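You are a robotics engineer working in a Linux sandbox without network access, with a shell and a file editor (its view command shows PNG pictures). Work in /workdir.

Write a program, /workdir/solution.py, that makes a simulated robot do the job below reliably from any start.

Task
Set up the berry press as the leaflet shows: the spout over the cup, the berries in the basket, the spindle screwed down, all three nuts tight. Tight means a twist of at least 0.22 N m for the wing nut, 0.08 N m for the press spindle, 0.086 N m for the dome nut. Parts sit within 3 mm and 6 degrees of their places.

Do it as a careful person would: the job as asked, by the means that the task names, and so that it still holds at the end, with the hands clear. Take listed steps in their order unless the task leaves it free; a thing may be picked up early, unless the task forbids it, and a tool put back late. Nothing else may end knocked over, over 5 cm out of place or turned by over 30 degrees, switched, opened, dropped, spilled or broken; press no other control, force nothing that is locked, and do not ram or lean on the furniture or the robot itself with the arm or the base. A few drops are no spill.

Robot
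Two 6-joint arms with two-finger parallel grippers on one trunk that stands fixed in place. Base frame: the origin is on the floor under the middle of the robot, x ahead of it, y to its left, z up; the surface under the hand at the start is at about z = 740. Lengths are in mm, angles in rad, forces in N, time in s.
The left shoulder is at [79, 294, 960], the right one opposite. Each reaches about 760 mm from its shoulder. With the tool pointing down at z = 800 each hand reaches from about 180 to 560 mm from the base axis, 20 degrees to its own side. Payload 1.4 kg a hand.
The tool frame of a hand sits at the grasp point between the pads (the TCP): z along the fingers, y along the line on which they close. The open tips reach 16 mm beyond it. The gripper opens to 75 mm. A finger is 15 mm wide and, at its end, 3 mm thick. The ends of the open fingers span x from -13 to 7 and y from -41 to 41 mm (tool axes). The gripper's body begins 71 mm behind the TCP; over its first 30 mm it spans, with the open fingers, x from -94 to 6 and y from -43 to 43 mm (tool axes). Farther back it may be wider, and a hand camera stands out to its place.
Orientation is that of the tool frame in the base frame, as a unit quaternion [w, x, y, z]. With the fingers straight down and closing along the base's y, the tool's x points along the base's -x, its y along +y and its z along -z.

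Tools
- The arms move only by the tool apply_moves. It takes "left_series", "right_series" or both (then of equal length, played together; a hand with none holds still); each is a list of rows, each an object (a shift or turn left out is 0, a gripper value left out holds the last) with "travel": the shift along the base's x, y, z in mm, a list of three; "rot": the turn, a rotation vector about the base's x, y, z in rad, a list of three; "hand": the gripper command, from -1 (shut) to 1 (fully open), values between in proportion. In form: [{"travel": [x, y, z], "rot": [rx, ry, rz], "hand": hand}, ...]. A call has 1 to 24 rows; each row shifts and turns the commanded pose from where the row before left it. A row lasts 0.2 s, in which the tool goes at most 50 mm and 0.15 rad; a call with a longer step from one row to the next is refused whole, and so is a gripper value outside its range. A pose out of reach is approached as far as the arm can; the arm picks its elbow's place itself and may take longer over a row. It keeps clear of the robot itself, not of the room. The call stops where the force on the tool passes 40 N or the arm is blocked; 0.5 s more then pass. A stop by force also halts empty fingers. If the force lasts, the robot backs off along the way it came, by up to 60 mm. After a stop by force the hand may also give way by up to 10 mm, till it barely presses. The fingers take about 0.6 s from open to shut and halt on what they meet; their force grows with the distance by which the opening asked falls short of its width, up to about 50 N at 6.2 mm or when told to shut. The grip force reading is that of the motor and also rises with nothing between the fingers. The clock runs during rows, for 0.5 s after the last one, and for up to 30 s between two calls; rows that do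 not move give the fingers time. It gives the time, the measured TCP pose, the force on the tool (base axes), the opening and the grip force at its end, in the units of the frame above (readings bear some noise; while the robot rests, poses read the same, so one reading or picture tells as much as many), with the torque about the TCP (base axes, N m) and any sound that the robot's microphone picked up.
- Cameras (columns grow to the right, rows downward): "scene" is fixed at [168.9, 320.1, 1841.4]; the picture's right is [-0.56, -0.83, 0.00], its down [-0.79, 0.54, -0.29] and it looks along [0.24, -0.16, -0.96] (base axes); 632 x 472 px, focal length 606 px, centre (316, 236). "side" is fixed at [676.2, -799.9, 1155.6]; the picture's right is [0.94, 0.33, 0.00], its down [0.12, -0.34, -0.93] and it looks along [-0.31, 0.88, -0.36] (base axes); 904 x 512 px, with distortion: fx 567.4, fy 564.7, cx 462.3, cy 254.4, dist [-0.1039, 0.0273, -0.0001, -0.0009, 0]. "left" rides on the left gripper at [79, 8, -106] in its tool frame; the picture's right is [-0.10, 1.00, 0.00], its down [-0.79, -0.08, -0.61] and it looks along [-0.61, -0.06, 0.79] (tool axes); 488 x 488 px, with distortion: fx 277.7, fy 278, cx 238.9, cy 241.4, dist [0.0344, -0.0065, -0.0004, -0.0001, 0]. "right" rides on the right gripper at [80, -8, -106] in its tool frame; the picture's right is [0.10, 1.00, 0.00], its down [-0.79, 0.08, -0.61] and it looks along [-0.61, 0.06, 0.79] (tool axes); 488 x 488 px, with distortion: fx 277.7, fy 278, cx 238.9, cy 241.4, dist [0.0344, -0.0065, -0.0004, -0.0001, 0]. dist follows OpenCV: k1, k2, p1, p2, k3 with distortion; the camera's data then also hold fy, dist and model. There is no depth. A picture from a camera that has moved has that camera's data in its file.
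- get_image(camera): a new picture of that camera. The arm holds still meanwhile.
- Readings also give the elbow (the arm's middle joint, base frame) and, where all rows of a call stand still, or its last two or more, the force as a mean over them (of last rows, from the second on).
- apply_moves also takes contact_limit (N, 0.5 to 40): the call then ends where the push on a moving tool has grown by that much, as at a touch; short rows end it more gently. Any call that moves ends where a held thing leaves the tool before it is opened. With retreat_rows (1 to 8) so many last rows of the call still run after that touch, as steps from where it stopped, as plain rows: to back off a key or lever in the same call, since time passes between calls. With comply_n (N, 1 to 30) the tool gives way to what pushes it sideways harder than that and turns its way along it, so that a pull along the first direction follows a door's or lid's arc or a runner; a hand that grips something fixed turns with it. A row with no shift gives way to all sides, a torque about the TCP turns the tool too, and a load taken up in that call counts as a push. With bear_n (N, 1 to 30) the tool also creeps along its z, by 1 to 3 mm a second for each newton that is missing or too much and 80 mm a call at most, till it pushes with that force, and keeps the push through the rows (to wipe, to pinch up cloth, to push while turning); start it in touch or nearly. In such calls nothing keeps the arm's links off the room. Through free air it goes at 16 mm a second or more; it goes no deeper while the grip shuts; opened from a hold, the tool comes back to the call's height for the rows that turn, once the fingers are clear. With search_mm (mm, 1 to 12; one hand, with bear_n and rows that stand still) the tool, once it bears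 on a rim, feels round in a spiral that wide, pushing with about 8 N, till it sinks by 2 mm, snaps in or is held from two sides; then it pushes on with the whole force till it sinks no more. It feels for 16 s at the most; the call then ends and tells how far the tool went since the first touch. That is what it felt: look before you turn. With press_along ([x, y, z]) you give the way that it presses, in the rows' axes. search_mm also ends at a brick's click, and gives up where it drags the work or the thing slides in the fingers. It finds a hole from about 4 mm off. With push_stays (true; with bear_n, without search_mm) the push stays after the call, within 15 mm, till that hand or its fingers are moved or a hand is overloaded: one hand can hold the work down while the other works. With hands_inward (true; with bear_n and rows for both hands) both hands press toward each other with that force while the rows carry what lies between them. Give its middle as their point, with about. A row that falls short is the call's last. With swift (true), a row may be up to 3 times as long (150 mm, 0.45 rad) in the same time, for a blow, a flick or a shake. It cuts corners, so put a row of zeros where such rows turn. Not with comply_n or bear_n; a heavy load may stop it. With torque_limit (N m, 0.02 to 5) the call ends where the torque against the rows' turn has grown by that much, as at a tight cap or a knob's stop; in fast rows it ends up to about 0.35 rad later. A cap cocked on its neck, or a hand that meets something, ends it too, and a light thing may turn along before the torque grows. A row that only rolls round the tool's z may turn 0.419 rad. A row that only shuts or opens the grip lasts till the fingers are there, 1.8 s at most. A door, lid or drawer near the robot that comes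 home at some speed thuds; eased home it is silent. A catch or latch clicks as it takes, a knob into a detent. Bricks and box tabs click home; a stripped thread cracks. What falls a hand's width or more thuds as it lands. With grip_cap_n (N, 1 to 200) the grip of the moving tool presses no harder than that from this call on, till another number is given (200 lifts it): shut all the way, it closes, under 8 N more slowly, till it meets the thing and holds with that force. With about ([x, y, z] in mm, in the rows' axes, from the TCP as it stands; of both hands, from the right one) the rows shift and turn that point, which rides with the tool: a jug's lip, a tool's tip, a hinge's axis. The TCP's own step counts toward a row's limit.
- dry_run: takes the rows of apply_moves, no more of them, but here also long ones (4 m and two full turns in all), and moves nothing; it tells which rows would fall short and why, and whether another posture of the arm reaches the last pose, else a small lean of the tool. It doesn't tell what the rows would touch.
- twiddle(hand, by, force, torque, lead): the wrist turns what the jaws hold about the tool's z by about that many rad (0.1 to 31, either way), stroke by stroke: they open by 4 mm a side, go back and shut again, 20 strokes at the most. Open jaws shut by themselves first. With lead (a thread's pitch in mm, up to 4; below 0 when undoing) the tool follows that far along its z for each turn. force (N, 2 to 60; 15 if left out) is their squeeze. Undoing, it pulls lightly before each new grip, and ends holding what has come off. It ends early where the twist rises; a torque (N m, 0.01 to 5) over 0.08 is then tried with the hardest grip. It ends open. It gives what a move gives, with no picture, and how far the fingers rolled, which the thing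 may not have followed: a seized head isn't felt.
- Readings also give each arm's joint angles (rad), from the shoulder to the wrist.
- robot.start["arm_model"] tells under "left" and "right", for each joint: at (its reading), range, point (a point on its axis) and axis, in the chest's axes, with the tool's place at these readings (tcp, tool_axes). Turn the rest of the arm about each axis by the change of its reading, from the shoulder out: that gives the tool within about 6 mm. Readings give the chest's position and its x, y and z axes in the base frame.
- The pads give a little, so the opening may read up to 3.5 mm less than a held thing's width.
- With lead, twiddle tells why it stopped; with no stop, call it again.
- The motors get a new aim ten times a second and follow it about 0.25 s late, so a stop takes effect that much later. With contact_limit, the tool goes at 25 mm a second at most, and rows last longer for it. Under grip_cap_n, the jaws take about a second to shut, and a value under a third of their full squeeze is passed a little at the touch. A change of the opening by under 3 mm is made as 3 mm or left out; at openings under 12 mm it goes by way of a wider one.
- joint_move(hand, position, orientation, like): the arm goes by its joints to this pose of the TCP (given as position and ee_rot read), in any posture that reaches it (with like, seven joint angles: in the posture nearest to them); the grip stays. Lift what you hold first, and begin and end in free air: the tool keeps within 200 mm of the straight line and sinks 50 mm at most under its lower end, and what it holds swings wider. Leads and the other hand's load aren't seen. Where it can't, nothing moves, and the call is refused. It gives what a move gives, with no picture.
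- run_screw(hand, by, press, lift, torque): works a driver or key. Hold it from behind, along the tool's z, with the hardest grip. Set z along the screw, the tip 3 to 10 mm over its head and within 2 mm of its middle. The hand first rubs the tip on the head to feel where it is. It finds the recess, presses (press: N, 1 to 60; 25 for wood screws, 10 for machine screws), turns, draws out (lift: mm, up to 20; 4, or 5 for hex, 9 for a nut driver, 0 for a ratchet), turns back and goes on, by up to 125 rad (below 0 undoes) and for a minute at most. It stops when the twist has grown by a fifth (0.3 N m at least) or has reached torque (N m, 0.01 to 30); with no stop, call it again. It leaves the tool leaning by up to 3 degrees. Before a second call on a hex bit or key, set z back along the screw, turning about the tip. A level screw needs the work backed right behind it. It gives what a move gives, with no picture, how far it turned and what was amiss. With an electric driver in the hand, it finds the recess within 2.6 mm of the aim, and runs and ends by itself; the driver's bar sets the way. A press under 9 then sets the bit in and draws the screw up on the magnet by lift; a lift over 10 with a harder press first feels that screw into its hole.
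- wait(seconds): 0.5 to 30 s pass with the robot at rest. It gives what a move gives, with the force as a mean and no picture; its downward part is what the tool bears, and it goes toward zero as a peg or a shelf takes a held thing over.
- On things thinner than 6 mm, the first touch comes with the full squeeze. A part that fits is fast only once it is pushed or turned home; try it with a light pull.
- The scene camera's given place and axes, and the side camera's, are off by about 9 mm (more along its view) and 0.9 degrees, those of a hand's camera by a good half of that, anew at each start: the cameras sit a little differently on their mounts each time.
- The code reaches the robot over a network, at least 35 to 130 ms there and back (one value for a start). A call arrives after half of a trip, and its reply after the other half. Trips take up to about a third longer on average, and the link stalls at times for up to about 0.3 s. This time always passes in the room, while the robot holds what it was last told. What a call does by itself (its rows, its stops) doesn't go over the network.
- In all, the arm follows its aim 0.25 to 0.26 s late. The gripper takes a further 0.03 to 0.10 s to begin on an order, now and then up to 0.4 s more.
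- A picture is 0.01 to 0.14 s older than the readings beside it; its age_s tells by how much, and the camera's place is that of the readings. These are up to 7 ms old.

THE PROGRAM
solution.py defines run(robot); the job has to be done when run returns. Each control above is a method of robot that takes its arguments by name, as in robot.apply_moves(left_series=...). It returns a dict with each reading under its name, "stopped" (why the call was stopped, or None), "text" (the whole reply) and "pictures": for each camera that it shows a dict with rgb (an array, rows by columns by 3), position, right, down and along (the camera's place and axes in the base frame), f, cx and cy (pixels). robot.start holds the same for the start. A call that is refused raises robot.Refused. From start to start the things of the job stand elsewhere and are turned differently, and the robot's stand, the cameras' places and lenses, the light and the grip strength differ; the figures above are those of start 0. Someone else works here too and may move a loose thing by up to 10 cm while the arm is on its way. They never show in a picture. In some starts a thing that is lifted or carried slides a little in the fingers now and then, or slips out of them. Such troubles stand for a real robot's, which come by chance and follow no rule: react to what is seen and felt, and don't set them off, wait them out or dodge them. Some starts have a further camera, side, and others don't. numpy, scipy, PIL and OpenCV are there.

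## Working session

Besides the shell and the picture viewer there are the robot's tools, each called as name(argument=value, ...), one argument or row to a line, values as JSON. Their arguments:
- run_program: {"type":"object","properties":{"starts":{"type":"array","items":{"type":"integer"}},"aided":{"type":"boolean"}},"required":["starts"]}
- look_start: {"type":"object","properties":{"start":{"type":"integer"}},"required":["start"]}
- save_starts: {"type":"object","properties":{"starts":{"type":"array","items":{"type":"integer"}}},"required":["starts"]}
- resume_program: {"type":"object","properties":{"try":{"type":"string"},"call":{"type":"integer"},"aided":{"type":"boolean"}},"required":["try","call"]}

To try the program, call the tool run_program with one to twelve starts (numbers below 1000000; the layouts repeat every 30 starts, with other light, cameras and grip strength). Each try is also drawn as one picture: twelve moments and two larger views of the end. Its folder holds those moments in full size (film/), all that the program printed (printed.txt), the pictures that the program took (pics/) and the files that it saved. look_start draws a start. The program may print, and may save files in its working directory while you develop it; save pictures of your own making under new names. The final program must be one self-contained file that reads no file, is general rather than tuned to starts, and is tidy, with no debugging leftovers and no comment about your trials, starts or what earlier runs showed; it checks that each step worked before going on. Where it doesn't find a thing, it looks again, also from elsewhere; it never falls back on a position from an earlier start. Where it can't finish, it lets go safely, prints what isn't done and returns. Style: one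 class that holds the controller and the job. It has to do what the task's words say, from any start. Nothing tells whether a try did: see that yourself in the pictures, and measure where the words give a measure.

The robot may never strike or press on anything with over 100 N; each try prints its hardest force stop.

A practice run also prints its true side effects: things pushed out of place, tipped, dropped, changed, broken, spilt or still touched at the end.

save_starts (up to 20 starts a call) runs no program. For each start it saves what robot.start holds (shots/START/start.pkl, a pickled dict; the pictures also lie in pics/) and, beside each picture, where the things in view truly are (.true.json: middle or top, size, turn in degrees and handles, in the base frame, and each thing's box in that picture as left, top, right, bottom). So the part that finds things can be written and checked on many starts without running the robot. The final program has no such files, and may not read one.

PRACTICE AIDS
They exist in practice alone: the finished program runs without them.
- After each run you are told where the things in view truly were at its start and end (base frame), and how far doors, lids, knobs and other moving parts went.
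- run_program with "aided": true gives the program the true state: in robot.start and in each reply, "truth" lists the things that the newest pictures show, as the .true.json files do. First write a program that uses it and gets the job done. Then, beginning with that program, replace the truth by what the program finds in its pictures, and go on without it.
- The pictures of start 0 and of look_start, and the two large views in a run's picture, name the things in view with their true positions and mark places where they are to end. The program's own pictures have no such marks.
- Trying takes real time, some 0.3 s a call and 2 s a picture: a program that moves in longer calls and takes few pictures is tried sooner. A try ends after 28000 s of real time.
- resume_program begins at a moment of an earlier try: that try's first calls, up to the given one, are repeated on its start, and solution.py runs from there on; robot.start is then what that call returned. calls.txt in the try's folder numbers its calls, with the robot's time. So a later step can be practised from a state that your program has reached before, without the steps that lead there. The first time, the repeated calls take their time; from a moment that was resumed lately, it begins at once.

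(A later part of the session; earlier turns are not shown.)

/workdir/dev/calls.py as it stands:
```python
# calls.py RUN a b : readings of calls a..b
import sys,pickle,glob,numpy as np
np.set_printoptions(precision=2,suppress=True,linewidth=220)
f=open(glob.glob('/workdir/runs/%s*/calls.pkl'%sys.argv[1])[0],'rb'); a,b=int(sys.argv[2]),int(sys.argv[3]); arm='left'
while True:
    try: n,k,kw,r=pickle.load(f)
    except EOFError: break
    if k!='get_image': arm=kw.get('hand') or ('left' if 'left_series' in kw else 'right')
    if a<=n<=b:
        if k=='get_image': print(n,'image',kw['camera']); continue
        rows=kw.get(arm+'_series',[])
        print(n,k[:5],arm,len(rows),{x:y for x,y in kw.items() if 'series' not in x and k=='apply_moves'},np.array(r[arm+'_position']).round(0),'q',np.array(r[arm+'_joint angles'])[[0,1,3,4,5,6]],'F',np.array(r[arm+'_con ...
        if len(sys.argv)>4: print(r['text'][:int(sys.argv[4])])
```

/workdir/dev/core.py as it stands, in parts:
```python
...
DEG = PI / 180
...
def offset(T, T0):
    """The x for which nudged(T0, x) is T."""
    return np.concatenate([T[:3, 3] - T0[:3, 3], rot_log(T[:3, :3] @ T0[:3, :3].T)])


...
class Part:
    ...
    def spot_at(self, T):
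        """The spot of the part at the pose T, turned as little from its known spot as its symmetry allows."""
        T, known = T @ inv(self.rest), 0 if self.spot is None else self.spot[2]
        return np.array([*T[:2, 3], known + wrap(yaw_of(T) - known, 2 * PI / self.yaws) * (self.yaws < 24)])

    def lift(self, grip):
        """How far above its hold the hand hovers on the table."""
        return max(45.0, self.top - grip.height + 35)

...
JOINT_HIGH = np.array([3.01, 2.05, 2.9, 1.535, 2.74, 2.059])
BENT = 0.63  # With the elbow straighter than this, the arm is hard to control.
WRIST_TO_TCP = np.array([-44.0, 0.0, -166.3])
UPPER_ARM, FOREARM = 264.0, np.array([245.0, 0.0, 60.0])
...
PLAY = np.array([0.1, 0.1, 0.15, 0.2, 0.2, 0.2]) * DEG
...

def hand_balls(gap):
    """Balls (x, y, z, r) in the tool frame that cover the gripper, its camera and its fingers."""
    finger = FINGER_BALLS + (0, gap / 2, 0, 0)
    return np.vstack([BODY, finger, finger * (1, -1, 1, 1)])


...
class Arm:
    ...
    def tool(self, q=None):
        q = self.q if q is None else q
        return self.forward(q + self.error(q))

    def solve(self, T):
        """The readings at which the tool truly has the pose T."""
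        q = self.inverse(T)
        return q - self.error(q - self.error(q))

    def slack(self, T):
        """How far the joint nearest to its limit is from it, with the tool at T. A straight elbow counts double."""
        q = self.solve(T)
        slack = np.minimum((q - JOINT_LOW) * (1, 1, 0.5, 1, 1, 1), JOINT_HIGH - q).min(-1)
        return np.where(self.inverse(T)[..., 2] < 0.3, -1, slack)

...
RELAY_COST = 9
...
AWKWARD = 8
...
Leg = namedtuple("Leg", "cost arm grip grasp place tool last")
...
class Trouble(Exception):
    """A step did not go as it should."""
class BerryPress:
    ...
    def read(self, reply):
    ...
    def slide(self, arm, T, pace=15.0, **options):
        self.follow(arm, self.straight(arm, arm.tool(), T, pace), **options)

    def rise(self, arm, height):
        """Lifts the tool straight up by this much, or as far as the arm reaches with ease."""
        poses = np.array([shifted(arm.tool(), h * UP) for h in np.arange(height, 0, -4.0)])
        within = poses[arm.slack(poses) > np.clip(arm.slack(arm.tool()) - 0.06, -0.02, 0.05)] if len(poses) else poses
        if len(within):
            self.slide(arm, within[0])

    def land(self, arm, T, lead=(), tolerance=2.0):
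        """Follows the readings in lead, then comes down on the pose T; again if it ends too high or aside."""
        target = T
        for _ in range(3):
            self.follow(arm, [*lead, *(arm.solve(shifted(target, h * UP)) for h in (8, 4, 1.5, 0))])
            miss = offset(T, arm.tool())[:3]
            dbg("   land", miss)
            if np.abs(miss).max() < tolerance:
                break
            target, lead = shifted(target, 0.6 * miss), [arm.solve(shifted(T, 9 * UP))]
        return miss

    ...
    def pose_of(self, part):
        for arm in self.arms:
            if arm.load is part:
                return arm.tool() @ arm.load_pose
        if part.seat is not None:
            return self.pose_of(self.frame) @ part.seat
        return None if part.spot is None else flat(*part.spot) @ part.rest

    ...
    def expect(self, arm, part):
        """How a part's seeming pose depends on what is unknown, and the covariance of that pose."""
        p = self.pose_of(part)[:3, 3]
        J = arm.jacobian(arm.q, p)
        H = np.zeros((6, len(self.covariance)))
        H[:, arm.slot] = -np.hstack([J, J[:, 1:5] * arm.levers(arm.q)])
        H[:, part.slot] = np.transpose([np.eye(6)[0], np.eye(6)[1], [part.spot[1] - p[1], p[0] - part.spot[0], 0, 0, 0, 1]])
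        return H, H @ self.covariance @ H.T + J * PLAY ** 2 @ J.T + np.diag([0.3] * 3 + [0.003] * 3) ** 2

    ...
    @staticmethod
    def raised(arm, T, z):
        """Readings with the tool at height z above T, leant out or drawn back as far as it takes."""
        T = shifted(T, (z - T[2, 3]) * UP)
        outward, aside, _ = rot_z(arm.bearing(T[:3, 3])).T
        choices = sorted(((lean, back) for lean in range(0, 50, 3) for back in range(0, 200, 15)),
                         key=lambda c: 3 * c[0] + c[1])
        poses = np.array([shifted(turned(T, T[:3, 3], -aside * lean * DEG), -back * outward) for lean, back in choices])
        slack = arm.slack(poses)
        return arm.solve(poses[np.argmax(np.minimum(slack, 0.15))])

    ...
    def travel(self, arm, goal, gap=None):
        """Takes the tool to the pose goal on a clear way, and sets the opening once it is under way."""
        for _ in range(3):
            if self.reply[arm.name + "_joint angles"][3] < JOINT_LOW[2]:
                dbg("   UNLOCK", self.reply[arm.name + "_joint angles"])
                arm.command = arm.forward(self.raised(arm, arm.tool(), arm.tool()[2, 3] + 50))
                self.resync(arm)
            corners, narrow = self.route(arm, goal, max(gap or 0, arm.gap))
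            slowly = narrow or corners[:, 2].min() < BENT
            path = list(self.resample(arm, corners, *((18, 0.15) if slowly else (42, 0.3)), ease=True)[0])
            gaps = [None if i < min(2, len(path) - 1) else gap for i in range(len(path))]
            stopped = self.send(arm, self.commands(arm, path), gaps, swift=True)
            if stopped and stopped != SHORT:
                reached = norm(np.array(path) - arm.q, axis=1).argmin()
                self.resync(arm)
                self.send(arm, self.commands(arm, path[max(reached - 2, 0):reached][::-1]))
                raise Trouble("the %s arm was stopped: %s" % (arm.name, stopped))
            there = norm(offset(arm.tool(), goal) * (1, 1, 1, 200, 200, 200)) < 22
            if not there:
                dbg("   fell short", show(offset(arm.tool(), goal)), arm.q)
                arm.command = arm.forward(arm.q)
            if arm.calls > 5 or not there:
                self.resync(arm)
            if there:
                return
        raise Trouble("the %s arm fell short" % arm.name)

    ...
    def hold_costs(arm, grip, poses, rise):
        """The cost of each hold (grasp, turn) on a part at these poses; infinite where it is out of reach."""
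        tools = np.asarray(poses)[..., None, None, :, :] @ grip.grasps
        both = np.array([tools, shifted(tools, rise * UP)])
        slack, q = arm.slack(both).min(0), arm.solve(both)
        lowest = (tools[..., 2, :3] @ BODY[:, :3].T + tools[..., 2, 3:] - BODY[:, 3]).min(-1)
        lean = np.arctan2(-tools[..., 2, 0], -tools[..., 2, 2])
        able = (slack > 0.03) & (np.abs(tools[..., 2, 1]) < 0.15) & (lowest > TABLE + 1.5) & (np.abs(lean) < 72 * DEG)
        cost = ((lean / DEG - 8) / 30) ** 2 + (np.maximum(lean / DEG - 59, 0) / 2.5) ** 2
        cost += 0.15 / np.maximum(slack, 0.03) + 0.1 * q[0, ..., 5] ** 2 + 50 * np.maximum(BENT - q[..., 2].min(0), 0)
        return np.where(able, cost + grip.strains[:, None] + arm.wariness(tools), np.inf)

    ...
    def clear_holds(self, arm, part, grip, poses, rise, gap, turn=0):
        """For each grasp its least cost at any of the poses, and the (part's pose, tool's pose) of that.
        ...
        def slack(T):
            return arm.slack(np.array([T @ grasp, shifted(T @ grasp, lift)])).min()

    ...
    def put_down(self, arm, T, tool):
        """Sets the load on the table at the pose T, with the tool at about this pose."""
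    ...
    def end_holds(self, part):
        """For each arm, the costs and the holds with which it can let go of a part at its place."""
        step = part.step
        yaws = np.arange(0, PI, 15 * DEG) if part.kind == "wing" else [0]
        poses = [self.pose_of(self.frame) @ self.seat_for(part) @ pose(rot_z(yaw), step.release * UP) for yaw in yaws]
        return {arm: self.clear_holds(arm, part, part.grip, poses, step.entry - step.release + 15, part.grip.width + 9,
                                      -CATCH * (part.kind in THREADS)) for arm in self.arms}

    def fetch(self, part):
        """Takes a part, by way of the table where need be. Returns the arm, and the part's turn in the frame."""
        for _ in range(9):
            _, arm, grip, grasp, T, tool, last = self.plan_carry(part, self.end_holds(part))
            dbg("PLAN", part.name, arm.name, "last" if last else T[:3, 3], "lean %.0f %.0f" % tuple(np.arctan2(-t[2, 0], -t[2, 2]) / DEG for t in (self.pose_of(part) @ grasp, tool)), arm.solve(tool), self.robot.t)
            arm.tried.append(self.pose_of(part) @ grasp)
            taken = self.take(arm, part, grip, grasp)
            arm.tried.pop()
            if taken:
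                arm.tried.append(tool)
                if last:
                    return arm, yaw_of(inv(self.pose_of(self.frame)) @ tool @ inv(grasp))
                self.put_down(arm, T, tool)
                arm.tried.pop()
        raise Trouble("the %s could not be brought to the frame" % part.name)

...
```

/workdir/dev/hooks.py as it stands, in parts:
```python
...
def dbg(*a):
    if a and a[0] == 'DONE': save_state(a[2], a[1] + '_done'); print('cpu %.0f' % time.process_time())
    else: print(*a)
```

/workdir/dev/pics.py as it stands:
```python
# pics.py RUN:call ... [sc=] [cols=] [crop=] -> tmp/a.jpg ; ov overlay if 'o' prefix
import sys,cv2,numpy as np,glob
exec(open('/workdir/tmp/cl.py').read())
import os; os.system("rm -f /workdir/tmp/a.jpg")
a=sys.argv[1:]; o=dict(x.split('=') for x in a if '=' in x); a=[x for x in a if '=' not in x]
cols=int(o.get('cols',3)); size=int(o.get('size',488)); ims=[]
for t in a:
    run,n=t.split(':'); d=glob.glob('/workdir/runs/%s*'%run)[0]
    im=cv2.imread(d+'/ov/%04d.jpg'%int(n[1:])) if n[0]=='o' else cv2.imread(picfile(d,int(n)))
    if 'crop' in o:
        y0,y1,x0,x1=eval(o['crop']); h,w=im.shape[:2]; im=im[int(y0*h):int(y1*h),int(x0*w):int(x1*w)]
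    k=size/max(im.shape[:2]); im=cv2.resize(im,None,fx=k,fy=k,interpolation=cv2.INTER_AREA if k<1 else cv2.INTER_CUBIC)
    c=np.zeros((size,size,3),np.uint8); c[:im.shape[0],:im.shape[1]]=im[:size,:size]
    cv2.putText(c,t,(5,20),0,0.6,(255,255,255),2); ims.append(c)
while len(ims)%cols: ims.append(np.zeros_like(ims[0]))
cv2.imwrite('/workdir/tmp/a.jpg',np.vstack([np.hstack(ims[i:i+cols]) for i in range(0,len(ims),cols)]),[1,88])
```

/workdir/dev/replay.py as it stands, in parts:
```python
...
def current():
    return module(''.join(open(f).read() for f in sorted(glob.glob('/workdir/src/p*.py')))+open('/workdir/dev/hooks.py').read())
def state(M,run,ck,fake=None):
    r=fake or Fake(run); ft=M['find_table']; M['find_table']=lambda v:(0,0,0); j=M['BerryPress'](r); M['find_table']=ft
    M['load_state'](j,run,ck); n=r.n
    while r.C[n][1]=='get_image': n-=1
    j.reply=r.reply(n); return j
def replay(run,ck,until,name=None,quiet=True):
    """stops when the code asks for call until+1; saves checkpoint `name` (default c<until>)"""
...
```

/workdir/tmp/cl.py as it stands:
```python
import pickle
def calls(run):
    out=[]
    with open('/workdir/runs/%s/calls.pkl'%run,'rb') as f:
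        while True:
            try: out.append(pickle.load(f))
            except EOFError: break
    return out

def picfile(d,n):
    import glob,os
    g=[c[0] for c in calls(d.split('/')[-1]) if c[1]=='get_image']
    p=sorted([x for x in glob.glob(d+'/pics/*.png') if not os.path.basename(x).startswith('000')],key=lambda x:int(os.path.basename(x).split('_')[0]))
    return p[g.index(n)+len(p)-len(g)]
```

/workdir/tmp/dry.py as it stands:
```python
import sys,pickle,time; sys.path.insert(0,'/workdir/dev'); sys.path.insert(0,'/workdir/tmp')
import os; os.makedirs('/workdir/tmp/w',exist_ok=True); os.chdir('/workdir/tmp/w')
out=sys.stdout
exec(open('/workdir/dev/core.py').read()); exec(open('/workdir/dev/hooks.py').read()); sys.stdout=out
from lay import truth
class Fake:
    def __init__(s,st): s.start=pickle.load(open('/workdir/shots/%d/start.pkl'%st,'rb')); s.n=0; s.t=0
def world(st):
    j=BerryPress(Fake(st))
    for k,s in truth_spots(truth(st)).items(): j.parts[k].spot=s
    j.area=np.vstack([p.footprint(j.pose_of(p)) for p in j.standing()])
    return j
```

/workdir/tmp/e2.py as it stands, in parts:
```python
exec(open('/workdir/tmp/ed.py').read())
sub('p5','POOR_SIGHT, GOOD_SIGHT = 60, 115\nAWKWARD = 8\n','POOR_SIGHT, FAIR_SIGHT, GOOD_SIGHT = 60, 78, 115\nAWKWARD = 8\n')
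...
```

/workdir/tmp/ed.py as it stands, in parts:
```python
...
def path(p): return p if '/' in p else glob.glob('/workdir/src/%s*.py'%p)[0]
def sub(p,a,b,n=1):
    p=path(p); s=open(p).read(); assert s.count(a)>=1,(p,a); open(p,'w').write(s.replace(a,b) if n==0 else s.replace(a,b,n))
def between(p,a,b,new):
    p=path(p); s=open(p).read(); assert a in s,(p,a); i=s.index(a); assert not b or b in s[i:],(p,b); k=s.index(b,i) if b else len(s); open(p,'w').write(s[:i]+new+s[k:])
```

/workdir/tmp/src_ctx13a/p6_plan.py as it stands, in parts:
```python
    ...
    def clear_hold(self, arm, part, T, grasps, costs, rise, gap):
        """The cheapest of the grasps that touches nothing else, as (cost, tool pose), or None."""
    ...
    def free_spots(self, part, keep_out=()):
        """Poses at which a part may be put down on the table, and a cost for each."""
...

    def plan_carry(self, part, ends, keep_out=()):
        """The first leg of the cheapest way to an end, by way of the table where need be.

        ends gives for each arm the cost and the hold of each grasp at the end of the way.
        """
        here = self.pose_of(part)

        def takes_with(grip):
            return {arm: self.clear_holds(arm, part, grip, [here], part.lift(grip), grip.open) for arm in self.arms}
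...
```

```bash
cd /workdir && cat tmp/plansim.py; ls runs/050_start125/ck; cat dev/replay.py; sed -n 540,580p runs/050_start125/out.txt | cut -c1-170
```

```text
exec(open('/workdir/tmp/dry.py').read())
class Sim(BerryPress):
    def say(s,*a): s.log.append(' '.join(str(x) for x in a))
    def travel(s,arm,goal,gap=None):
        c,nar=s.route(arm,goal,max(gap or 0,arm.gap)); p,w=s.resample(arm,c,10,.1); r=s.room(arm,p,max(gap or 0,arm.gap)).min()
        if r<1 or nar: s.say('(tight %.0f)'%r)
        arm.q=arm.solve(goal); arm.gap=gap or arm.gap
    def take(s,arm,part,grip,grasp):
        s.make_way(arm); T=s.pose_of(part); s.travel(arm,shifted(T@grasp,part.lift(grip)*UP),grip.open)
        arm.q=arm.solve(shifted(T@grasp,.5*part.lift(grip)*UP)); arm.load,arm.grip,arm.load_pose,arm.gap=part,grip,inv(grasp),grip.width; part.spot=None
        s.say(part.name+':'+arm.name[0]+'%.0f'%(np.arctan2(-(T@grasp)[2,0],-(T@grasp)[2,2])/DEG)+'L'*(grip is not part.grip)); return True
    def put_down(s,arm,T,tool):
        s.travel(arm,shifted(tool,18*UP)); p=arm.load; arm.load=None; L=T@inv(p.rest); p.spot=np.array([*L[:2,3],yaw_of(L)]); arm.q=arm.solve(shifted(tool,p.lift(arm.grip)*UP)); s.say('>')
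    def draw(s,pull):
        arm=pull.arm; s.make_way(arm); s.travel(arm,shifted(s.post_hold(arm,apply(s.pose_of(s.frame),(pull.post,0,0))),50*UP),44)
        s.frame.spot=s.towed(s.frame.spot,pull.post,pull.heading,np.array(min(pull.length,140))); s.say('PULL%.0f'%min(pull.length,140))
        arm.q=arm.solve(shifted(s.post_hold(arm,apply(s.pose_of(s.frame),(pull.post,0,0))),50*UP))
    def work_in(s,arm,yaw):
        tool=s.pose_of(s.frame)@s.seat_for(arm.load)@pose(rot_z(yaw))@inv(arm.load_pose); s.travel(arm,shifted(tool,(arm.load.step.entry+11)*UP))
        tool=shifted(tool,arm.load.step.release*UP); arm.q=arm.solve(tool); g=s.room(arm,[arm.q],arm.grip.width+9,load=False)[0]
        s.say('@%.0f'%(np.arctan2(-tool[2,0],-tool[2,2])/DEG)+('(room %.0f)'%g)*bool(g<-1))
    def let_go(s,arm,spare,rise):
        arm.load=None; arm.gap+=spare; T=shifted(arm.tool(),rise*UP)
        arm.q=arm.solve(T if arm.slack(T)>0 else shifted(arm.tool(),15*UP))
    def inspect(s,part,arm=None): return np.zeros(5)
    def screw_down(s,part):
        arm,hold,lo,hi=s.screwing_hold(part); s.say('S%s%.0f'%(arm.name[0],(hi-lo)/DEG)); part.seat=s.seat_for(part)
import builtins
dbg=lambda *a:None
def sim(st,prep=None):
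    j=Sim(Fake(st)); j.log=[]
    for k,s in truth_spots(truth(st)).items(): j.parts[k].spot=s; j.parts[k].trust=9
    corners=apply(j.table,[(*c,0) for c in (TABLE_HALF-35)*list(product((-1,1),repeat=2))])
    j.area=np.vstack([corners[:,:2],*[p.footprint(j.pose_of(p)) for p in j.standing()]])
    if prep: prep(j)
    t=time.time()
    try:
        for a in j.arms: j.park(a)
        for n in STEPS:
            for a in j.arms: a.tried=[]
            j.mount(j.parts[n])
    except Trouble as e: j.say('TROUBLE',n,e)
    print(st,'%.0fs'%(time.time()-t),' '.join(j.log),flush=True)
if __name__=='__main__':
    for st in eval(sys.argv[1]): sim(st)
basket_done.pkl
berries_done.pkl
cup_done.pkl
disc_done.pkl
pan_done.pkl
plate_done.pkl
survey.pkl
wing 1_done.pkl
wing 2_done.pkl
yoke_done.pkl
# exec this. replay(run, ck, until) -> j in the state just after call `until` (old=True: the run's own code, then state moved into the current code)
import sys,os,json,glob,pickle,io,contextlib,numpy as np,cv2
exec(open('/workdir/tmp/cl.py').read())
class Stop(BaseException): pass
class Refused(Exception): pass
def loadpic(f):
    d=json.load(open(f[:-4]+'.json')); d['rgb']=cv2.imread(f)[:,:,::-1].copy(); return d
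class Fake:
    Refused=Refused
    def __init__(s,run):
        s.d=glob.glob('/workdir/runs/%s*'%run)[0]; s.C={c[0]:c for c in calls(s.d.split('/')[-1])}; s.n=0; s.until=1e9; s.t=0; s.truth=None
        st=int(s.d.split('start')[-1]); s.start=pickle.load(open('/workdir/shots/%d/start.pkl'%(st%30),'rb'))
        g=[n for n,c in s.C.items() if c[1]=='get_image']
        p=sorted([x for x in glob.glob(s.d+'/pics/*.png') if not os.path.basename(x).startswith('000')],key=lambda x:int(os.path.basename(x).split('_')[0]))
        s.pics=dict(zip(g[::-1],p[::-1]))
    def reply(s,n):
        _,k,kw,r=s.C[n]; r=dict(r)
        if k=='get_image': r['pictures']={kw['camera']:loadpic(s.pics[n])}
        if r.get('truth'): s.truth=r['truth']
        s.t=r.get('time_s',s.t); return r
    def __getattr__(s,k):
        def g(**kw):
            if s.n>=s.until: raise Stop()
            if s.C[s.n+1][1]!=k:
                if k=='joint_move': raise Refused()
                raise RuntimeError('diverged at %d: %s vs %s'%(s.n+1,k,s.C[s.n+1][1]))
            s.n+=1; return s.reply(s.n)
        return g
def module(src):
    src=src.replace("sys.stdout = open('out.txt', 'w', buffering=1)","").replace("BerryPress.note = _note","")
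    M={'__name__':'m'}; exec(compile(src,'m','exec'),M); M['dbg']=lambda *a: print(*a) if a[0]!='DONE' else None; return M
def current():
    return module(''.join(open(f).read() for f in sorted(glob.glob('/workdir/src/p*.py')))+open('/workdir/dev/hooks.py').read())
def state(M,run,ck,fake=None):
    r=fake or Fake(run); ft=M['find_table']; M['find_table']=lambda v:(0,0,0); j=M['BerryPress'](r); M['find_table']=ft
    M['load_state'](j,run,ck); n=r.n
    while r.C[n][1]=='get_image': n-=1
    j.reply=r.reply(n); return j
def replay(run,ck,until,name=None,quiet=True):
    """stops when the code asks for call until+1; saves checkpoint `name` (default c<until>)"""
    r=Fake(run); M=module(open(r.d+'/solution.py').read()); j=state(M,run,ck,r); r.until=until
    todo=list(M['STEPS']); todo=todo[todo.index(ck[:-5])+1:] if ck!='survey' else todo
    with contextlib.redirect_stdout(io.StringIO() if quiet else sys.stdout):
        try:
            for p in todo: j.persist(j.mount,j.parts[p])
        except Stop: pass
        here=os.getcwd(); os.chdir(r.d); M['save_state'](j,name or 'c%d'%until); os.chdir(here)
def at(M,run,call):
    """current code, in the state just after `call` of the run"""
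    d=glob.glob('/workdir/runs/%s*'%run)[0]
    if not os.path.exists(d+'/ck/c%d.pkl'%call):
        cks=[(int(l.split(' call ')[1].split()[0]),l[11:].split(' call')[0]) for l in open(d+'/out.txt') if l.startswith('CHECKPOINT')]
        replay(run,max(c for c in cks if c[0]<=call)[1],call)
    return state(M,run,'c%d'%call)
def draw(view,items,f='/workdir/tmp/a.jpg',sc=2):
    im=cv2.resize(view.rgb[:,:,::-1],None,fx=sc,fy=sc,interpolation=cv2.INTER_CUBIC)
    for px,col in zip(items,[(0,255,0),(255,255,0),(255,0,255),(0,255,255)]*5):
        for u,v in px: cv2.circle(im,(int(((u+.5)*sc-.5)*16),int(((v+.5)*sc-.5)*16)),10,col,-1,cv2.LINE_AA,4)
    if f: cv2.imwrite(f,im,[1,88])
    return im
      step 0.6
      step 0.59
   count 0.22176226075944783
   see 0470 frame share 0.64 chi 2.1 [-1.93  1.64 -0.66  0.14  0.38 -0.06] 
   see 0470 wing 2 share 0.43 chi 0.0 [ 0.06 -0.28 -0.75  0.2  -0.04 -1.05] ERR [ 0.65 -0.24  0.31] tilt 0
   SEAT wing 2 [ 0.03 -0.28 -0.53  0.21  0.    9.03]
CHECKPOINT wing 2_done call 470 t 968.6
cpu 139
PLAN spindle right [262.04  18.5  746.5 ] lean 40 40 [ 0.89  0.37  2.37 -0.01  1.   -0.96] 968.6
   pinpoint [(5.1, array([-0.12,  1.  ,  0.01])), (2.9, array([0.54, 0.32, 0.02])), (-3.0, array([ -3.69, -22.19,   2.99]))]
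   see 0473 spindle share 0.62 chi 1.4 [ 1.6  -1.73 -1.51 -0.23  0.05  1.13] 
   land [0.95 2.69 0.99]
   land [0.7  0.33 0.13]
   at grasp [-0.7  -0.33 -0.13 -0.39  0.4  -0.22]
   gap 10.8 [ 0.08 -1.02 -0.03 -0.41  0.44 -0.35] [-0.6 -0.2 -0.4]
   see 0480 spindle share 0.51 chi 0.0 [-0.92  0.29  0.97  0.38 -0.89 -0.  ] ERR [-1.85 -2.55  0.96] tilt 87
   see 0480 spindle share 0.54 chi 0.0 [ 1.73 -0.34 -0.12  0.25  0.62  0.  ] ERR [ 0.08 -0.83  0.43] tilt 87
   put [ 0.61  2.1  -0.01  0.62 -0.21  0.07] [-1.7 -2.   3.2]
PLAN spindle right [292.04 -48.5  746.5 ] lean -12 -12 [0.77 0.66 1.95 0.57 1.4  1.23] 996.5
   pinpoint [(3.7, array([-1.82,  3.8 , -0.12])), (2.3, array([-1.71,  2.74, -0.15])), (-3.6, array([20.81, 18.41, -3.06]))]
   see 0485 spindle share 0.44 chi 0.0 [ 0.07 -0.01  0.17  0.03 -0.04 -0.09] 
   touch [-0.67 -0.44  1.55]
   at grasp [-0.41 -0.62  0.   -0.05  0.44 -0.37]
   gap 24.5 [-1.19 -0.7   0.9  -0.19  0.53 -0.36] [-0.2 -1.1  0.4]
   see 0491 spindle share 0.50 chi 0.0 [-0.15  0.39  0.07 -0.2   0.2  -0.  ] ERR [-2.14  1.3   0.95] tilt 83
   see 0491 spindle share 0.54 chi 0.0 [ 0.24  0.31 -0.02 -0.18  0.42 -0.  ] ERR [-0.56  0.52 -0.59] tilt 83
   put [-0.59 -0.43  0.05 -0.1   0.34 -0.05] [-1.6 -1.8  4.3]
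PLAN spindle right [262.04 -11.5  746.5 ] lean -12 -12 [0.95 0.77 1.76 0.8  1.51 0.36] 1016.3
   pinpoint [(4.7, array([ 1.22, -1.88, -0.02])), (2.7, array([ 0.49, -1.53, -0.02])), (-2.9, array([ 22.12, -13.  ,  -3.  ]))]
   see 0496 spindle share 0.52 chi 0.1 [-1.    0.49 -0.21 -0.01  0.07 -0.  ] 
   touch [-0.31  0.17  0.68]
   at grasp [-0.21 -0.43  0.    0.11  0.64 -0.37]
   gap 24.5 [-0.4  -0.52  0.81  0.29  0.83 -0.38] [-0.9 -0.6  0.5]
   see 0502 spindle share 0.54 chi 0.0 [ 0.27  0.22 -0.01  0.45  0.12  0.01] ERR [-4.04 -1.09  2.41] tilt 83
   see 0502 spindle share 0.58 chi 0.0 [ 0.14  0.22 -0.45  0.37  0.42  0.  ] ERR [-2.97 -0.38  1.72] tilt 83
   put [ 0.31  0.03  1.18  0.11 -0.08 -0.06] [-1.3 -1.3  3.2]
PLAN spindle right [292.04 -48.5  746.5 ] lean -12 -12 [0.77 0.66 1.95 0.57 1.4  1.23] 1034.8
   pinpoint [(4.2, array([1.48, 0.8 , 0.  ])), (2.1, array([1.24, 0.61, 0.  ])), (-11.1, array([-35.89,  -9.19,  -2.23]))]
   see 0507 spindle share 0.44 chi 0.0 [-0.45 -0.3  -0.16  0.   -0.01  0.05] 
   touch [-0.61 -0.41  1.41]
   at grasp [-0.08  0.01  0.    0.11 -0.06 -0.19]
```

```bash
cd /workdir && cat src/p9_drag.py
```

```text
    # ------------------------------------------------------------ moving the frame

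    @staticmethod
    def beam_points(spots):
        """The posts and the press axis of a frame at each of these spots, as complex numbers."""
        return (spots[..., :2] @ (1, 1j))[..., None] + np.exp(1j * spots[..., 2:]) * (-POST_X, 0, POST_X)

    def overreach(self, spots):
        """How far a frame at each of these spots stands beyond where the hands can screw on it."""
        distances = np.min([np.abs(self.beam_points(spots) - complex(*arm.base[:2])) for arm in self.arms], 0)
        return (distances - (437, 475, 437)).max(-1)

    def crowding(self, part, spots):
        """How much too near a frame at each of these spots stands to a part, or to the nearer arm's way there."""
        here = complex(*part.spot[:2])
        base = min((complex(*arm.base[:2]) for arm in self.arms), key=lambda base: abs(here - base))
        points = (self.beam_points(spots) - here) * abs(base - here) / (base - here)
        aside = np.abs(points - np.clip(points.real, 0, max(abs(base - here) - 330, 0)))
        return np.maximum(135 - np.abs(points), 75 - aside).max(-1)

    @staticmethod
    def towed(spot, post, heading, length):
        """The spots of a frame whose post at this x is drawn so far this way: it follows like a trailer."""
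        hitch = np.array([post, 15.0])
        bend = wrap(spot[2] + np.arctan2(hitch[1], hitch[0]) - heading)
        yaw = spot[2] - bend + 2 * np.arctan(np.tan(bend / 2) * np.exp(-length / 170))
        x = spot[0] + post * (np.cos(spot[2]) - np.cos(yaw)) + length * np.cos(heading)
        y = spot[1] + post * (np.sin(spot[2]) - np.sin(yaw)) + length * np.sin(heading)
        return np.where(np.abs(bend)[..., None] < 115 * DEG, np.stack([x, y, yaw], -1), np.nan)

    @staticmethod
    def post_hold(arm, point):
        return pinch(np.array([point[0], point[1], TABLE + 108]), arm.bearing(point), 40 * DEG, 9)

    def plan_pulls(self, measure):
        """The cheapest series of pulls that makes a measure of the frame's spot negative, and the parts in its way."""
        loose = [part for part in self.standing([self.frame]) if part.seat is None]
        outlines = [part.footprint(self.pose_of(part)) for part in loose]
        rims, firsts = np.vstack(outlines) @ (1, 1j), np.cumsum([0, *map(len, outlines[:-1])])
        efforts = np.array([self.take_cost(part) for part in loose])
        prices = np.clip(efforts - 3, 3, 1e3)
        plate, feet = np.array(BASE_PLATE), np.array([80, -80, 40j, -55j])
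        headings, lengths = np.meshgrid(np.arange(0, 2 * PI, 12 * DEG), np.arange(0, 261, 20.0), indexing="ij")
        beam, best = [(0.0, self.frame.spot, np.zeros(len(loose), bool), [])], (np.inf,)
        for _ in range(3):
            options = []
            for (cost, spot, cleared, pulls), post in product(beam, (-POST_X, POST_X)):
                spots = self.towed(spot, post, headings, lengths)
                middle, turn = spots[..., :2] @ (1, 1j), np.exp(1j * spots[..., 2])
                gaps = np.minimum.reduceat(outside(plate, planar((rims - middle[..., None]) * turn[..., None].conj())), firsts, -1)
                struck = cleared | np.logical_or.accumulate(gaps < np.minimum(gaps[:, :1] - 2, 8 + lengths[..., None] / 10), 1)
                brink = outside(self.area, planar(middle[..., None] + turn[..., None] * feet)).max(-1)
                rear = (middle[..., None] + turn[..., None] * (plate @ (1, 1j))).real.min(-1) - STAND[0]
                able = (brink < np.maximum(brink[:, :1], -2)) & (rear > np.minimum(rear[:, :1] - 1, 45))
                able[:, 0] = True
                shortfall = measure(spots)
                costs = cost + 1.5 + lengths / 80 + (struck & ~cleared) @ prices
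                for arm in self.arms:
                    way = np.abs(middle + turn * post - complex(*arm.base[:2]))
                    within = np.logical_and.accumulate(able & (way > 260) & (way < 615), 1) & (lengths > 30)
                    hopes = np.where(within, costs + np.maximum(shortfall + 25, 0) / 12, np.inf)
                    for i, k in enumerate(hopes.argmin(1)):
                        pull = Pull(arm, post, headings[i, k], lengths[i, k], spots[i, :k + 1])
                        options.append((hopes[i, k], shortfall[i, k], costs[i, k], spots[i, k], struck[i, k], pulls + [pull]))
            beam = []
            for hope, shortfall, *state in sorted(options, key=lambda option: option[0]):
                if hope > 500 or len(beam) == 25:
                    break
                if self.can_pull(state[3][-1]):
                    beam.append(state)
                    if shortfall < -8 and hope < best[0]:
                        best = hope, state[3], [part for part, hit in zip(loose, state[2]) if hit]
        if len(best) == 1:
            return [], []
        spot, self.frame.spot = self.frame.spot, best[1][-1].spots[-1]
        blocked = [part for part, effort in zip(loose, efforts) if self.take_cost(part) > max(effort + 1, AWKWARD)]
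        self.frame.spot = spot
        return best[1], best[2] + blocked

    def can_pull(self, pull):
        """Whether the hand and the arm have room at both ends of a pull, and for the commands that run ahead of it."""
        for spot in pull.spots[[0, -1]]:
            frame = flat(*spot)
            tool = self.post_hold(pull.arm, apply(frame, (pull.post, 0, 0)))
            seated = [part for part in self.standing() if part.seat is not None]
            extra = [(self.frame, frame)] + [(part, frame @ part.seat) for part in seated]
            balls = np.vstack([moved_balls(tool, hand_balls(40)), pull.arm.chain(pull.arm.solve(tool))[1]])
            if pull.arm.slack(tool) < 0.05 or self.clearance(balls, [self.frame, *seated], extra).min() < 4:
                return False
        return (ROBOT.distance(balls[:, :3] + 70 * rot_z(pull.heading)[:, 0]) > balls[:, 3]).all()

    def draw(self, pull):
        """Takes the frame by a post, eases its weight and draws it along."""
        arm, way, length = pull.arm, rot_z(pull.heading)[:, 0], min(pull.length, 140)
        self.visit_press(arm, shifted(self.post_hold(arm, apply(self.pose_of(self.frame), (pull.post, 0, 0))), 50 * UP), 44)
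        post = apply(self.look_at_press(arm)[1], (pull.post, 0, 0))
        start = self.post_hold(arm, post)
        self.land(arm, start, self.straight(arm, arm.tool(), shifted(start, 14 * UP), 15), 4)
        self.fingers(arm, 0)
        force, done, stopped = 10 * UP, 0.0, None
        while not stopped and 9 < arm.gap < 18 and done < length - 6 and norm(force[:2]) < 24:
            goal = self.post_hold(arm, post + min(done + 15, length + 4) * way)
            stopped = self.lean_on(arm, arm.solve(goal), force)
            miss = offset(goal, arm.tool())[:3] * (1, 1, 0)
            force = force + 0.12 * miss + 0.18 * (miss @ way) * way
            done = offset(self.post_hold(arm, post + done * way), arm.tool())[:3] @ -way + done
            dbg("   draw %.0f" % done, force, miss, self.force(arm))
        for _ in range(2):
            self.lean_on(arm, arm.q, 0)
        self.fingers(arm, 44)
        self.frame.spot = self.towed(self.frame.spot, pull.post, pull.heading, done)
        self.unsettle(self.frame, 12, 0.15)
        self.rise(arm, 50)
        self.look_at_press(arm)
        if done < 15:
            raise Trouble("the frame does not follow")

    def lean_on(self, arm, q, force):
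        """Eases the commands over to those that hold the readings q with this force. Returns why it stopped, if it did."""
        return self.send(arm, np.linspace(arm.inverse(arm.command), q + arm.push(q, force), 4)[1:])

    def move_frame(self, measure):
        """Draws the frame till a measure of its spot is negative, if there is a way; what lies in that is set aside."""
        for _ in range(16):
            pulls, in_way = self.plan_pulls(measure) if measure(self.frame.spot) > 0 else ([], [])
            if not pulls:
                return
            dbg("PULLS", self.frame.spot, [(p.arm.name, p.post, round(p.heading / DEG), p.length) for p in pulls], [p.name for p in in_way])
            if in_way:
                rim = self.frame.footprint(pose()) * 1.3 @ (1, 1j)
                self.set_aside(in_way[0], [planar(pull.spots[:, :2] @ [[1], [1j]] + np.exp(1j * pull.spots[:, 2:]) * rim).reshape(-1, 2)
                                           for pull in pulls])
            else:
                self.draw(pulls[0])
        raise Trouble("the frame does not get where it is needed")
```

```bash
cd /workdir && cat > tmp/t80.py <<'EOF'
exec(open('/workdir/dev/replay.py').read())
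M=current(); globals().update({k:v for k,v in M.items() if k not in ('Fake','Refused','__name__')})
j=state(M,'050_start125','wing 2_done')
print({p.name:(None if p.spot is None else p.spot.round(2)) for p in j.parts.values()})
sp=j.parts['spindle']
ends=j.end_holds(sp)
for a in j.arms: print(a.name,'ends',ends[a][0])
for spot in [(208,-16,None),(262,-35,33*DEG),(292,-60,60*DEG)]:
    if spot[2] is not None: sp.spot=np.array(spot,float)
    here=j.pose_of(sp)
    for a in j.arms:
        print(sp.spot,a.name,'raw',j.hold_costs(a,sp.grip,[here],sp.lift(sp.grip))[0].min(1),'\n   clear',j.clear_holds(a,sp,sp.grip,[here],sp.lift(sp.grip),sp.grip.open)[0])
EOF
python3 tmp/t80.py
```

```text
{'frame': array([361.89, 142.25,   0.12]), 'holder': array([ 393.72, -113.84,   -0.  ]), 'leaflet': array([673.2 , 334.66,  -1.57]), 'cup': None, 'pan': None, 'disc': None, 'basket': None, 'berries': None, 'plate': None, 'wing 1': None, 'wing 2': None, 'spindle': array([206.84, -17.78,  -1.93]), 'handle': array([ 280.09, -161.7 ,    0.39]), 'dome': array([ 374.03, -281.6 ,   -0.  ])}
left ends [ 2.33  3.5  23.56   inf   inf   inf   inf   inf   inf   inf   inf   inf   inf   inf  5.63  4.32  3.56  3.24]
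right ends [ 2.5   3.44 22.93   inf   inf   inf   inf   inf   inf   inf   inf   inf   inf   inf   inf   inf   inf   inf]
[206.84 -17.78  -1.93] left raw [ inf 1.92 0.79 0.34 0.3  0.82 1.63 2.15 2.56  inf  inf  inf  inf  inf  inf  inf  inf  inf] 
   clear [inf inf inf inf inf inf inf inf inf inf inf inf inf inf inf inf inf inf]
[206.84 -17.78  -1.93] right raw [ inf  inf  inf  inf  inf  inf  inf  inf  inf  inf 1.79 0.72 0.27 0.31 0.98 2.3  4.02  inf] 
   clear [inf inf inf inf inf inf inf inf inf inf inf inf inf inf inf inf inf inf]
[262.   -35.     0.58] left raw [2.56 1.62 0.87 0.56 0.64 1.3  2.41 3.49 5.48 2.56 1.62 0.87 0.53 0.61 1.24 2.27 3.14 4.2 ] 
   clear [ inf  inf 2.33 1.55  inf  inf  inf  inf  inf  inf  inf  inf  inf 1.47  inf  inf  inf  inf]
[262.   -35.     0.58] right raw [ inf 2.27 0.78 0.3  0.25 0.83 1.73 2.36 2.86  inf  inf  inf  inf  inf  inf  inf  inf  inf] 
   clear [ inf  inf 2.24 1.3   inf  inf  inf  inf  inf  inf  inf  inf  inf  inf  inf  inf  inf  inf]
[292.   -60.     1.05] left raw [2.95 2.12 1.58 1.75  inf  inf  inf  inf  inf  inf 2.15 0.91 0.48 0.43 0.91 1.76 2.35 2.83] 
   clear [ inf  inf 4.21 2.74  inf  inf  inf  inf  inf  inf 3.29 1.98 1.47 1.3   inf  inf  inf  inf]
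[292.   -60.     1.05] right raw [ inf 2.45 0.79 0.3  0.25 0.83 1.75 2.4  2.91  inf  inf  inf  inf  inf  inf  inf  inf  inf] 
   clear [ inf  inf 3.41 1.3  1.12 1.66 2.69 3.51 3.86  inf  inf  inf  inf  inf  inf  inf  inf  inf]
```

```bash
cd /workdir && cat tmp/ed.py && cat > tmp/e1.py <<'EOF'
exec(open('/workdir/tmp/ed.py').read())
import re
f='/workdir/src/p6_plan.py'; s=open(f).read()
i=s.index('    def plan_carry(')
s=s[:i]+'''    def plan_relay(self, part, grip, takes, ends, spots, spot_costs):
        """The cheapest way to an end over spots on the table, for a part that is first taken with this grip.

        takes and ends are costs for each arm and grasp. A hold is checked for room once it's on the cheapest way.
        Returns the cost, the first hold as (arm, spot, grasp) and its tool pose, or None.
        """
        turns = {each: np.array([self.hold_costs(arm, each, spots, part.lift(each)) for arm in self.arms])
                 for each in {grip, part.grip}}
        costs, tools = {each: turns[each].min(3) for each in turns}, {}
        for count in range(1500):
            onward = ends
            for _ in range(3):
                rest = (costs[part.grip] + onward[:, None]).min((0, 2)) + spot_costs + RELAY_COST
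                onward = np.minimum(ends, (costs[part.grip] + rest[:, None]).min(1))
            totals = takes[:, None] + costs[grip] + rest[:, None]
            if not np.isfinite(totals.min()):
                break
            i, spot, k = first = np.unravel_index(totals.argmin(), totals.shape)
            way = [(grip, *first)]
            for _ in range(3):
                i, k = np.unravel_index((costs[part.grip][:, spot] + onward).argmin(), onward.shape)
                way.append((part.grip, i, spot, k))
                if onward[i, k] == ends[i, k]:
                    break
                spot = (costs[part.grip][i, :, k] + rest).argmin()
                way.append((part.grip, i, spot, k))
            if tools.keys() >= set(way):
                dbg("   relay", count, len(way), totals.min())
                return totals.min(), first, tools[way[0]]
            for each, i, spot, k in set(way) - tools.keys():
                cost, tools[each, i, spot, k] = self.clear_hold(self.arms[i], part, spots[spot], each.grasps[k], turns[each][i, spot, k],
                                                                part.lift(each), each.open) or (np.inf, None)
                costs[each][i, spot, k] = max(costs[each][i, spot, k], cost - 1.5)
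        dbg("   no relay", count)
        return None

    def plan_carry(self, part, ends, keep_out=()):
        """The first leg of the cheapest way to an end, by way of the table where need be.

        ends gives for each arm the cost and the hold of each grasp at the end of the way.
        """
        here, legs, spots = self.pose_of(part), [], None
        for grip in part.grips:
            takes = {arm: self.clear_holds(arm, part, grip, [here], part.lift(grip), grip.open) for arm in self.arms}
            take_costs, end_costs = (np.array([holds[arm][0] for arm in self.arms]) for holds in (takes, ends))
            if grip is part.grip:
                legs += [Leg(takes[arm][0][k] + ends[arm][0][k], arm, grip, inv(here) @ takes[arm][1][k][1], *ends[arm][1][k], True)
                         for arm in self.arms for k in takes[arm][1] if k in ends[arm][1]]
                if any(leg.cost < RELAY_COST for leg in legs):
                    break
                spots = self.free_spots(part, keep_out)
            relay = self.plan_relay(part, grip, take_costs + 2 * (grip is not part.grip), end_costs, *spots)
            if relay:
                cost, (i, spot, k), tool = relay
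                legs.append(Leg(cost, self.arms[i], grip, inv(here) @ takes[self.arms[i]][1][k][1], spots[0][spot], tool, False))
            if legs and grip is part.grip and take_costs.min() < AWKWARD:
                break
        if not legs:
            raise Trouble("no hand can carry the " + part.name)
        return min(legs, key=lambda leg: leg.cost)
'''
open(f,'w').write(s)
sub('p7','''                self.put_down(arm, T, tool)
                arm.tried.pop()
''','''                self.put_down(arm, T, tool)
''')
EOF
python3 tmp/e1.py; cat > tmp/t80.py <<'EOF'
exec(open('/workdir/dev/replay.py').read())
import time
M=current(); globals().update({k:v for k,v in M.items() if k not in ('Fake','Refused','__name__')})
j=state(M,'050_start125','wing 2_done')
sp=j.parts['spindle']
for a in j.arms: a.tried=[]
for _ in range(5):
    t=time.time(); leg=j.plan_carry(sp,j.end_holds(sp)); print(time.time()-t,leg.cost,leg.arm.name,sp.grips.index(leg.grip),leg.last,sp.spot_at(leg.place))
    if leg.last: break
    sp.spot=sp.spot_at(leg.place); leg.arm.tried.append(leg.tool)
EOF
python3 tmp/t80.py
```

```text
import re,glob,os
os.chdir('/workdir')
def path(p): return p if '/' in p else glob.glob('/workdir/src/%s*.py'%p)[0]
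def sub(p,a,b,n=1):
    p=path(p); s=open(p).read(); assert s.count(a)>=1,(p,a); open(p,'w').write(s.replace(a,b) if n==0 else s.replace(a,b,n))
def between(p,a,b,new):
    p=path(p); s=open(p).read(); assert a in s,(p,a); i=s.index(a); assert not b or b in s[i:],(p,b); k=s.index(b,i) if b else len(s); open(p,'w').write(s[:i]+new+s[k:])
   no relay 0
   no relay 0
   relay 6 2 23.92960290626318
3.1737396717071533 23.92960290626318 right 2 False [ 470.   -360.     -4.71]
0.05358266830444336 6.18109461569535 right 0 True [373.64 143.67  -6.16]
```

```bash
cd /workdir && cat > tmp/e2.py <<'EOF'
exec(open('/workdir/tmp/ed.py').read())
between('p5','    def rise(self','    def land(','''    def rise(self, arm, height):
        """Lifts the tool by this much: straight up where the arm has the reach."""
        T = arm.tool()
        self.slide(arm, arm.tool(self.raised(arm, T, T[2, 3] + height, min(arm.slack(T) - 0.05, 0.1))))

''')
sub('p6','''    def raised(arm, T, z):
        """Readings with the tool at height z above T, leant out or drawn back as far as it takes."""''','''    def raised(arm, T, z, slack=0.15):
        """Readings with the tool at height z above T, leant out or drawn back as far as it takes to keep this slack."""''')
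sub('p6','''        slack = arm.slack(poses)
        return arm.solve(poses[np.argmax(np.minimum(slack, 0.15))])''','''        return arm.solve(poses[np.argmax(np.minimum(arm.slack(poses), slack))])''')
sub('p6','''            gaps = [None if i < min(2, len(path) - 1) else gap for i in range(len(path))]
''','''            gaps = [gap if q is path[-1] or norm(offset(arm.tool(q), arm.tool())[:3]) > 50 else None for q in path]
''')
sub('p6','50 * np.maximum(BENT - q[..., 2].min(0), 0)','100 * straightness(q).max(0) ** 2')
sub('p6','slowly = narrow or corners[:, 2].min() < BENT','slowly = narrow or straightness(corners).max() > 0.17')
sub('p4','''BENT = 0.63  # With the elbow straighter than this, the arm is hard to control.
''','')
sub('p4','''def hand_balls(gap):''','''def straightness(q):
    """How far the elbow is into the last of its range, where the arm is hard to control and its readings stray."""
    return np.maximum(0.8 - q[..., 2], 0)


def hand_balls(gap):''')
sub('p5','''        return H, H @ self.covariance @ H.T + J * PLAY ** 2 @ J.T + np.diag([0.3] * 3 + [0.003] * 3) ** 2''','''        noise = np.repeat((0.3, 0.003), 3) + straightness(arm.q) * np.repeat((30, 0.1), 3)
        return H, H @ self.covariance @ H.T + J * PLAY ** 2 @ J.T + np.diag(noise) ** 2''')
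EOF
python3 tmp/e2.py; grep -n BENT src/*.py; head -12 runs/050_start114/out.txt; python3 dev/pics.py 050_start114:2 050_start114:4 050_start114:6 050_start114:8 size=488 cols=4; python3 dev/calls.py 050_start114 1 12 120
```

```text
   find frame 5.1 frame  [555.04  72.95]
   find leaflet 5.1 leaflet  [809.32 361.71]
   find frame 5.1 frame same [555.13  73.04]
   find leaflet 5.1 leaflet same [809.43 361.88]
   find berries 1.4 berries  [402.92 458.72]
   find yoke 4.2 yoke  [ 680.21 -332.73]
   find handle 1.4 handle  [ 415.41 -177.53]
   find pan 2.9 pan  [602.9  306.08]
   find holder 0.5 holder  [ 538.25 -113.79]
   find cup 1.5 cup  [449.53 277.12]
   find dome 1.4 dome  [ 417.22 -348.37]
   find plate 1.5 plate  [341.48  35.16]
1 apply right 8 {'swift': True} [ 198. -466.  996.] q [-0.88 -0.13  1.87  1.31  1.57 -0.01] F [ 2. -0.  2.] gap 74.9 
time_s: 12.6
left_position: [274.3, 191.5, 1022.4]
left_ee_rot: [0.002, 0.002, 1.0, 0.003]
left_contact_force: [0.3, 0.7
2 apply left 14 {'swift': True} [197. 465. 995.] q [-0.88 -0.14  1.88  1.31  1.56 -0.01] F [1. 0. 1.] gap 74.9 
time_s: 16.1
left_position: [196.8, 464.6, 995.2]
left_ee_rot: [0.042, -0.42, 0.906, 0.017]
left_contact_force: [0.6, 0.
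3 image scene
4 apply left 2 {'grip_cap_n': 200} [196. 464. 994.] q [-0.88 -0.13  1.88  1.31  1.57 -0.01] F [ 0.  0. -0.] gap 29.4 
time_s: 40.8
left_position: [196.2, 464.1, 994.5]
left_ee_rot: [0.041, -0.42, 0.906, 0.016]
left_contact_force: [0.2, 0.
5 image left
6 apply left 2 {'grip_cap_n': 200} [196. 464. 994.] q [-0.88 -0.13  1.88  1.31  1.56 -0.01] F [ 1. -0. -0.] gap 74.9 
time_s: 42.2
left_position: [196.3, 464.0, 994.4]
left_ee_rot: [0.041, -0.42, 0.906, 0.016]
left_contact_force: [0.7, -0
7 image left
8 apply right 2 {'grip_cap_n': 200} [ 197. -465.  995.] q [-0.88 -0.13  1.88  1.31  1.57 -0.01] F [0. 1. 0.] gap 29.4 
time_s: 46.0
left_position: [196.3, 464.0, 994.4]
left_ee_rot: [0.041, -0.42, 0.906, 0.016]
left_contact_force: [-0.2, 0
9 image right
10 apply right 2 {'grip_cap_n': 200} [ 197. -465.  995.] q [-0.88 -0.13  1.88  1.31  1.57 -0.01] F [ 0.  0. -1.] gap 74.9 
time_s: 47.4
left_position: [196.2, 464.0, 994.4]
left_ee_rot: [0.041, -0.42, 0.906, 0.016]
left_contact_force: [0.3, 0.
11 image right
12 apply left 19 {'swift': True} [433.  84. 987.] q [0.55 0.51 1.15 1.21 1.8  0.7 ] F [0. 0. 1.] gap 74.9 
time_s: 54.2
left_position: [432.8, 83.7, 986.7]
left_ee_rot: [0.177, -0.088, 0.98, 0.013]
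left_contact_force: [0.1, 0.2Traceback (most recent call last):
  File "/workdir/dev/pics.py", line 9, in <module>
    im=cv2.imread(d+'/ov/%04d.jpg'%int(n[1:])) if n[0]=='o' else cv2.imread(picfile(d,int(n)))
                                                                            ~~~~~~~^^^^^^^^^^
  File "<string>", line 14, in picfile
ValueError: 2 is not in list
```

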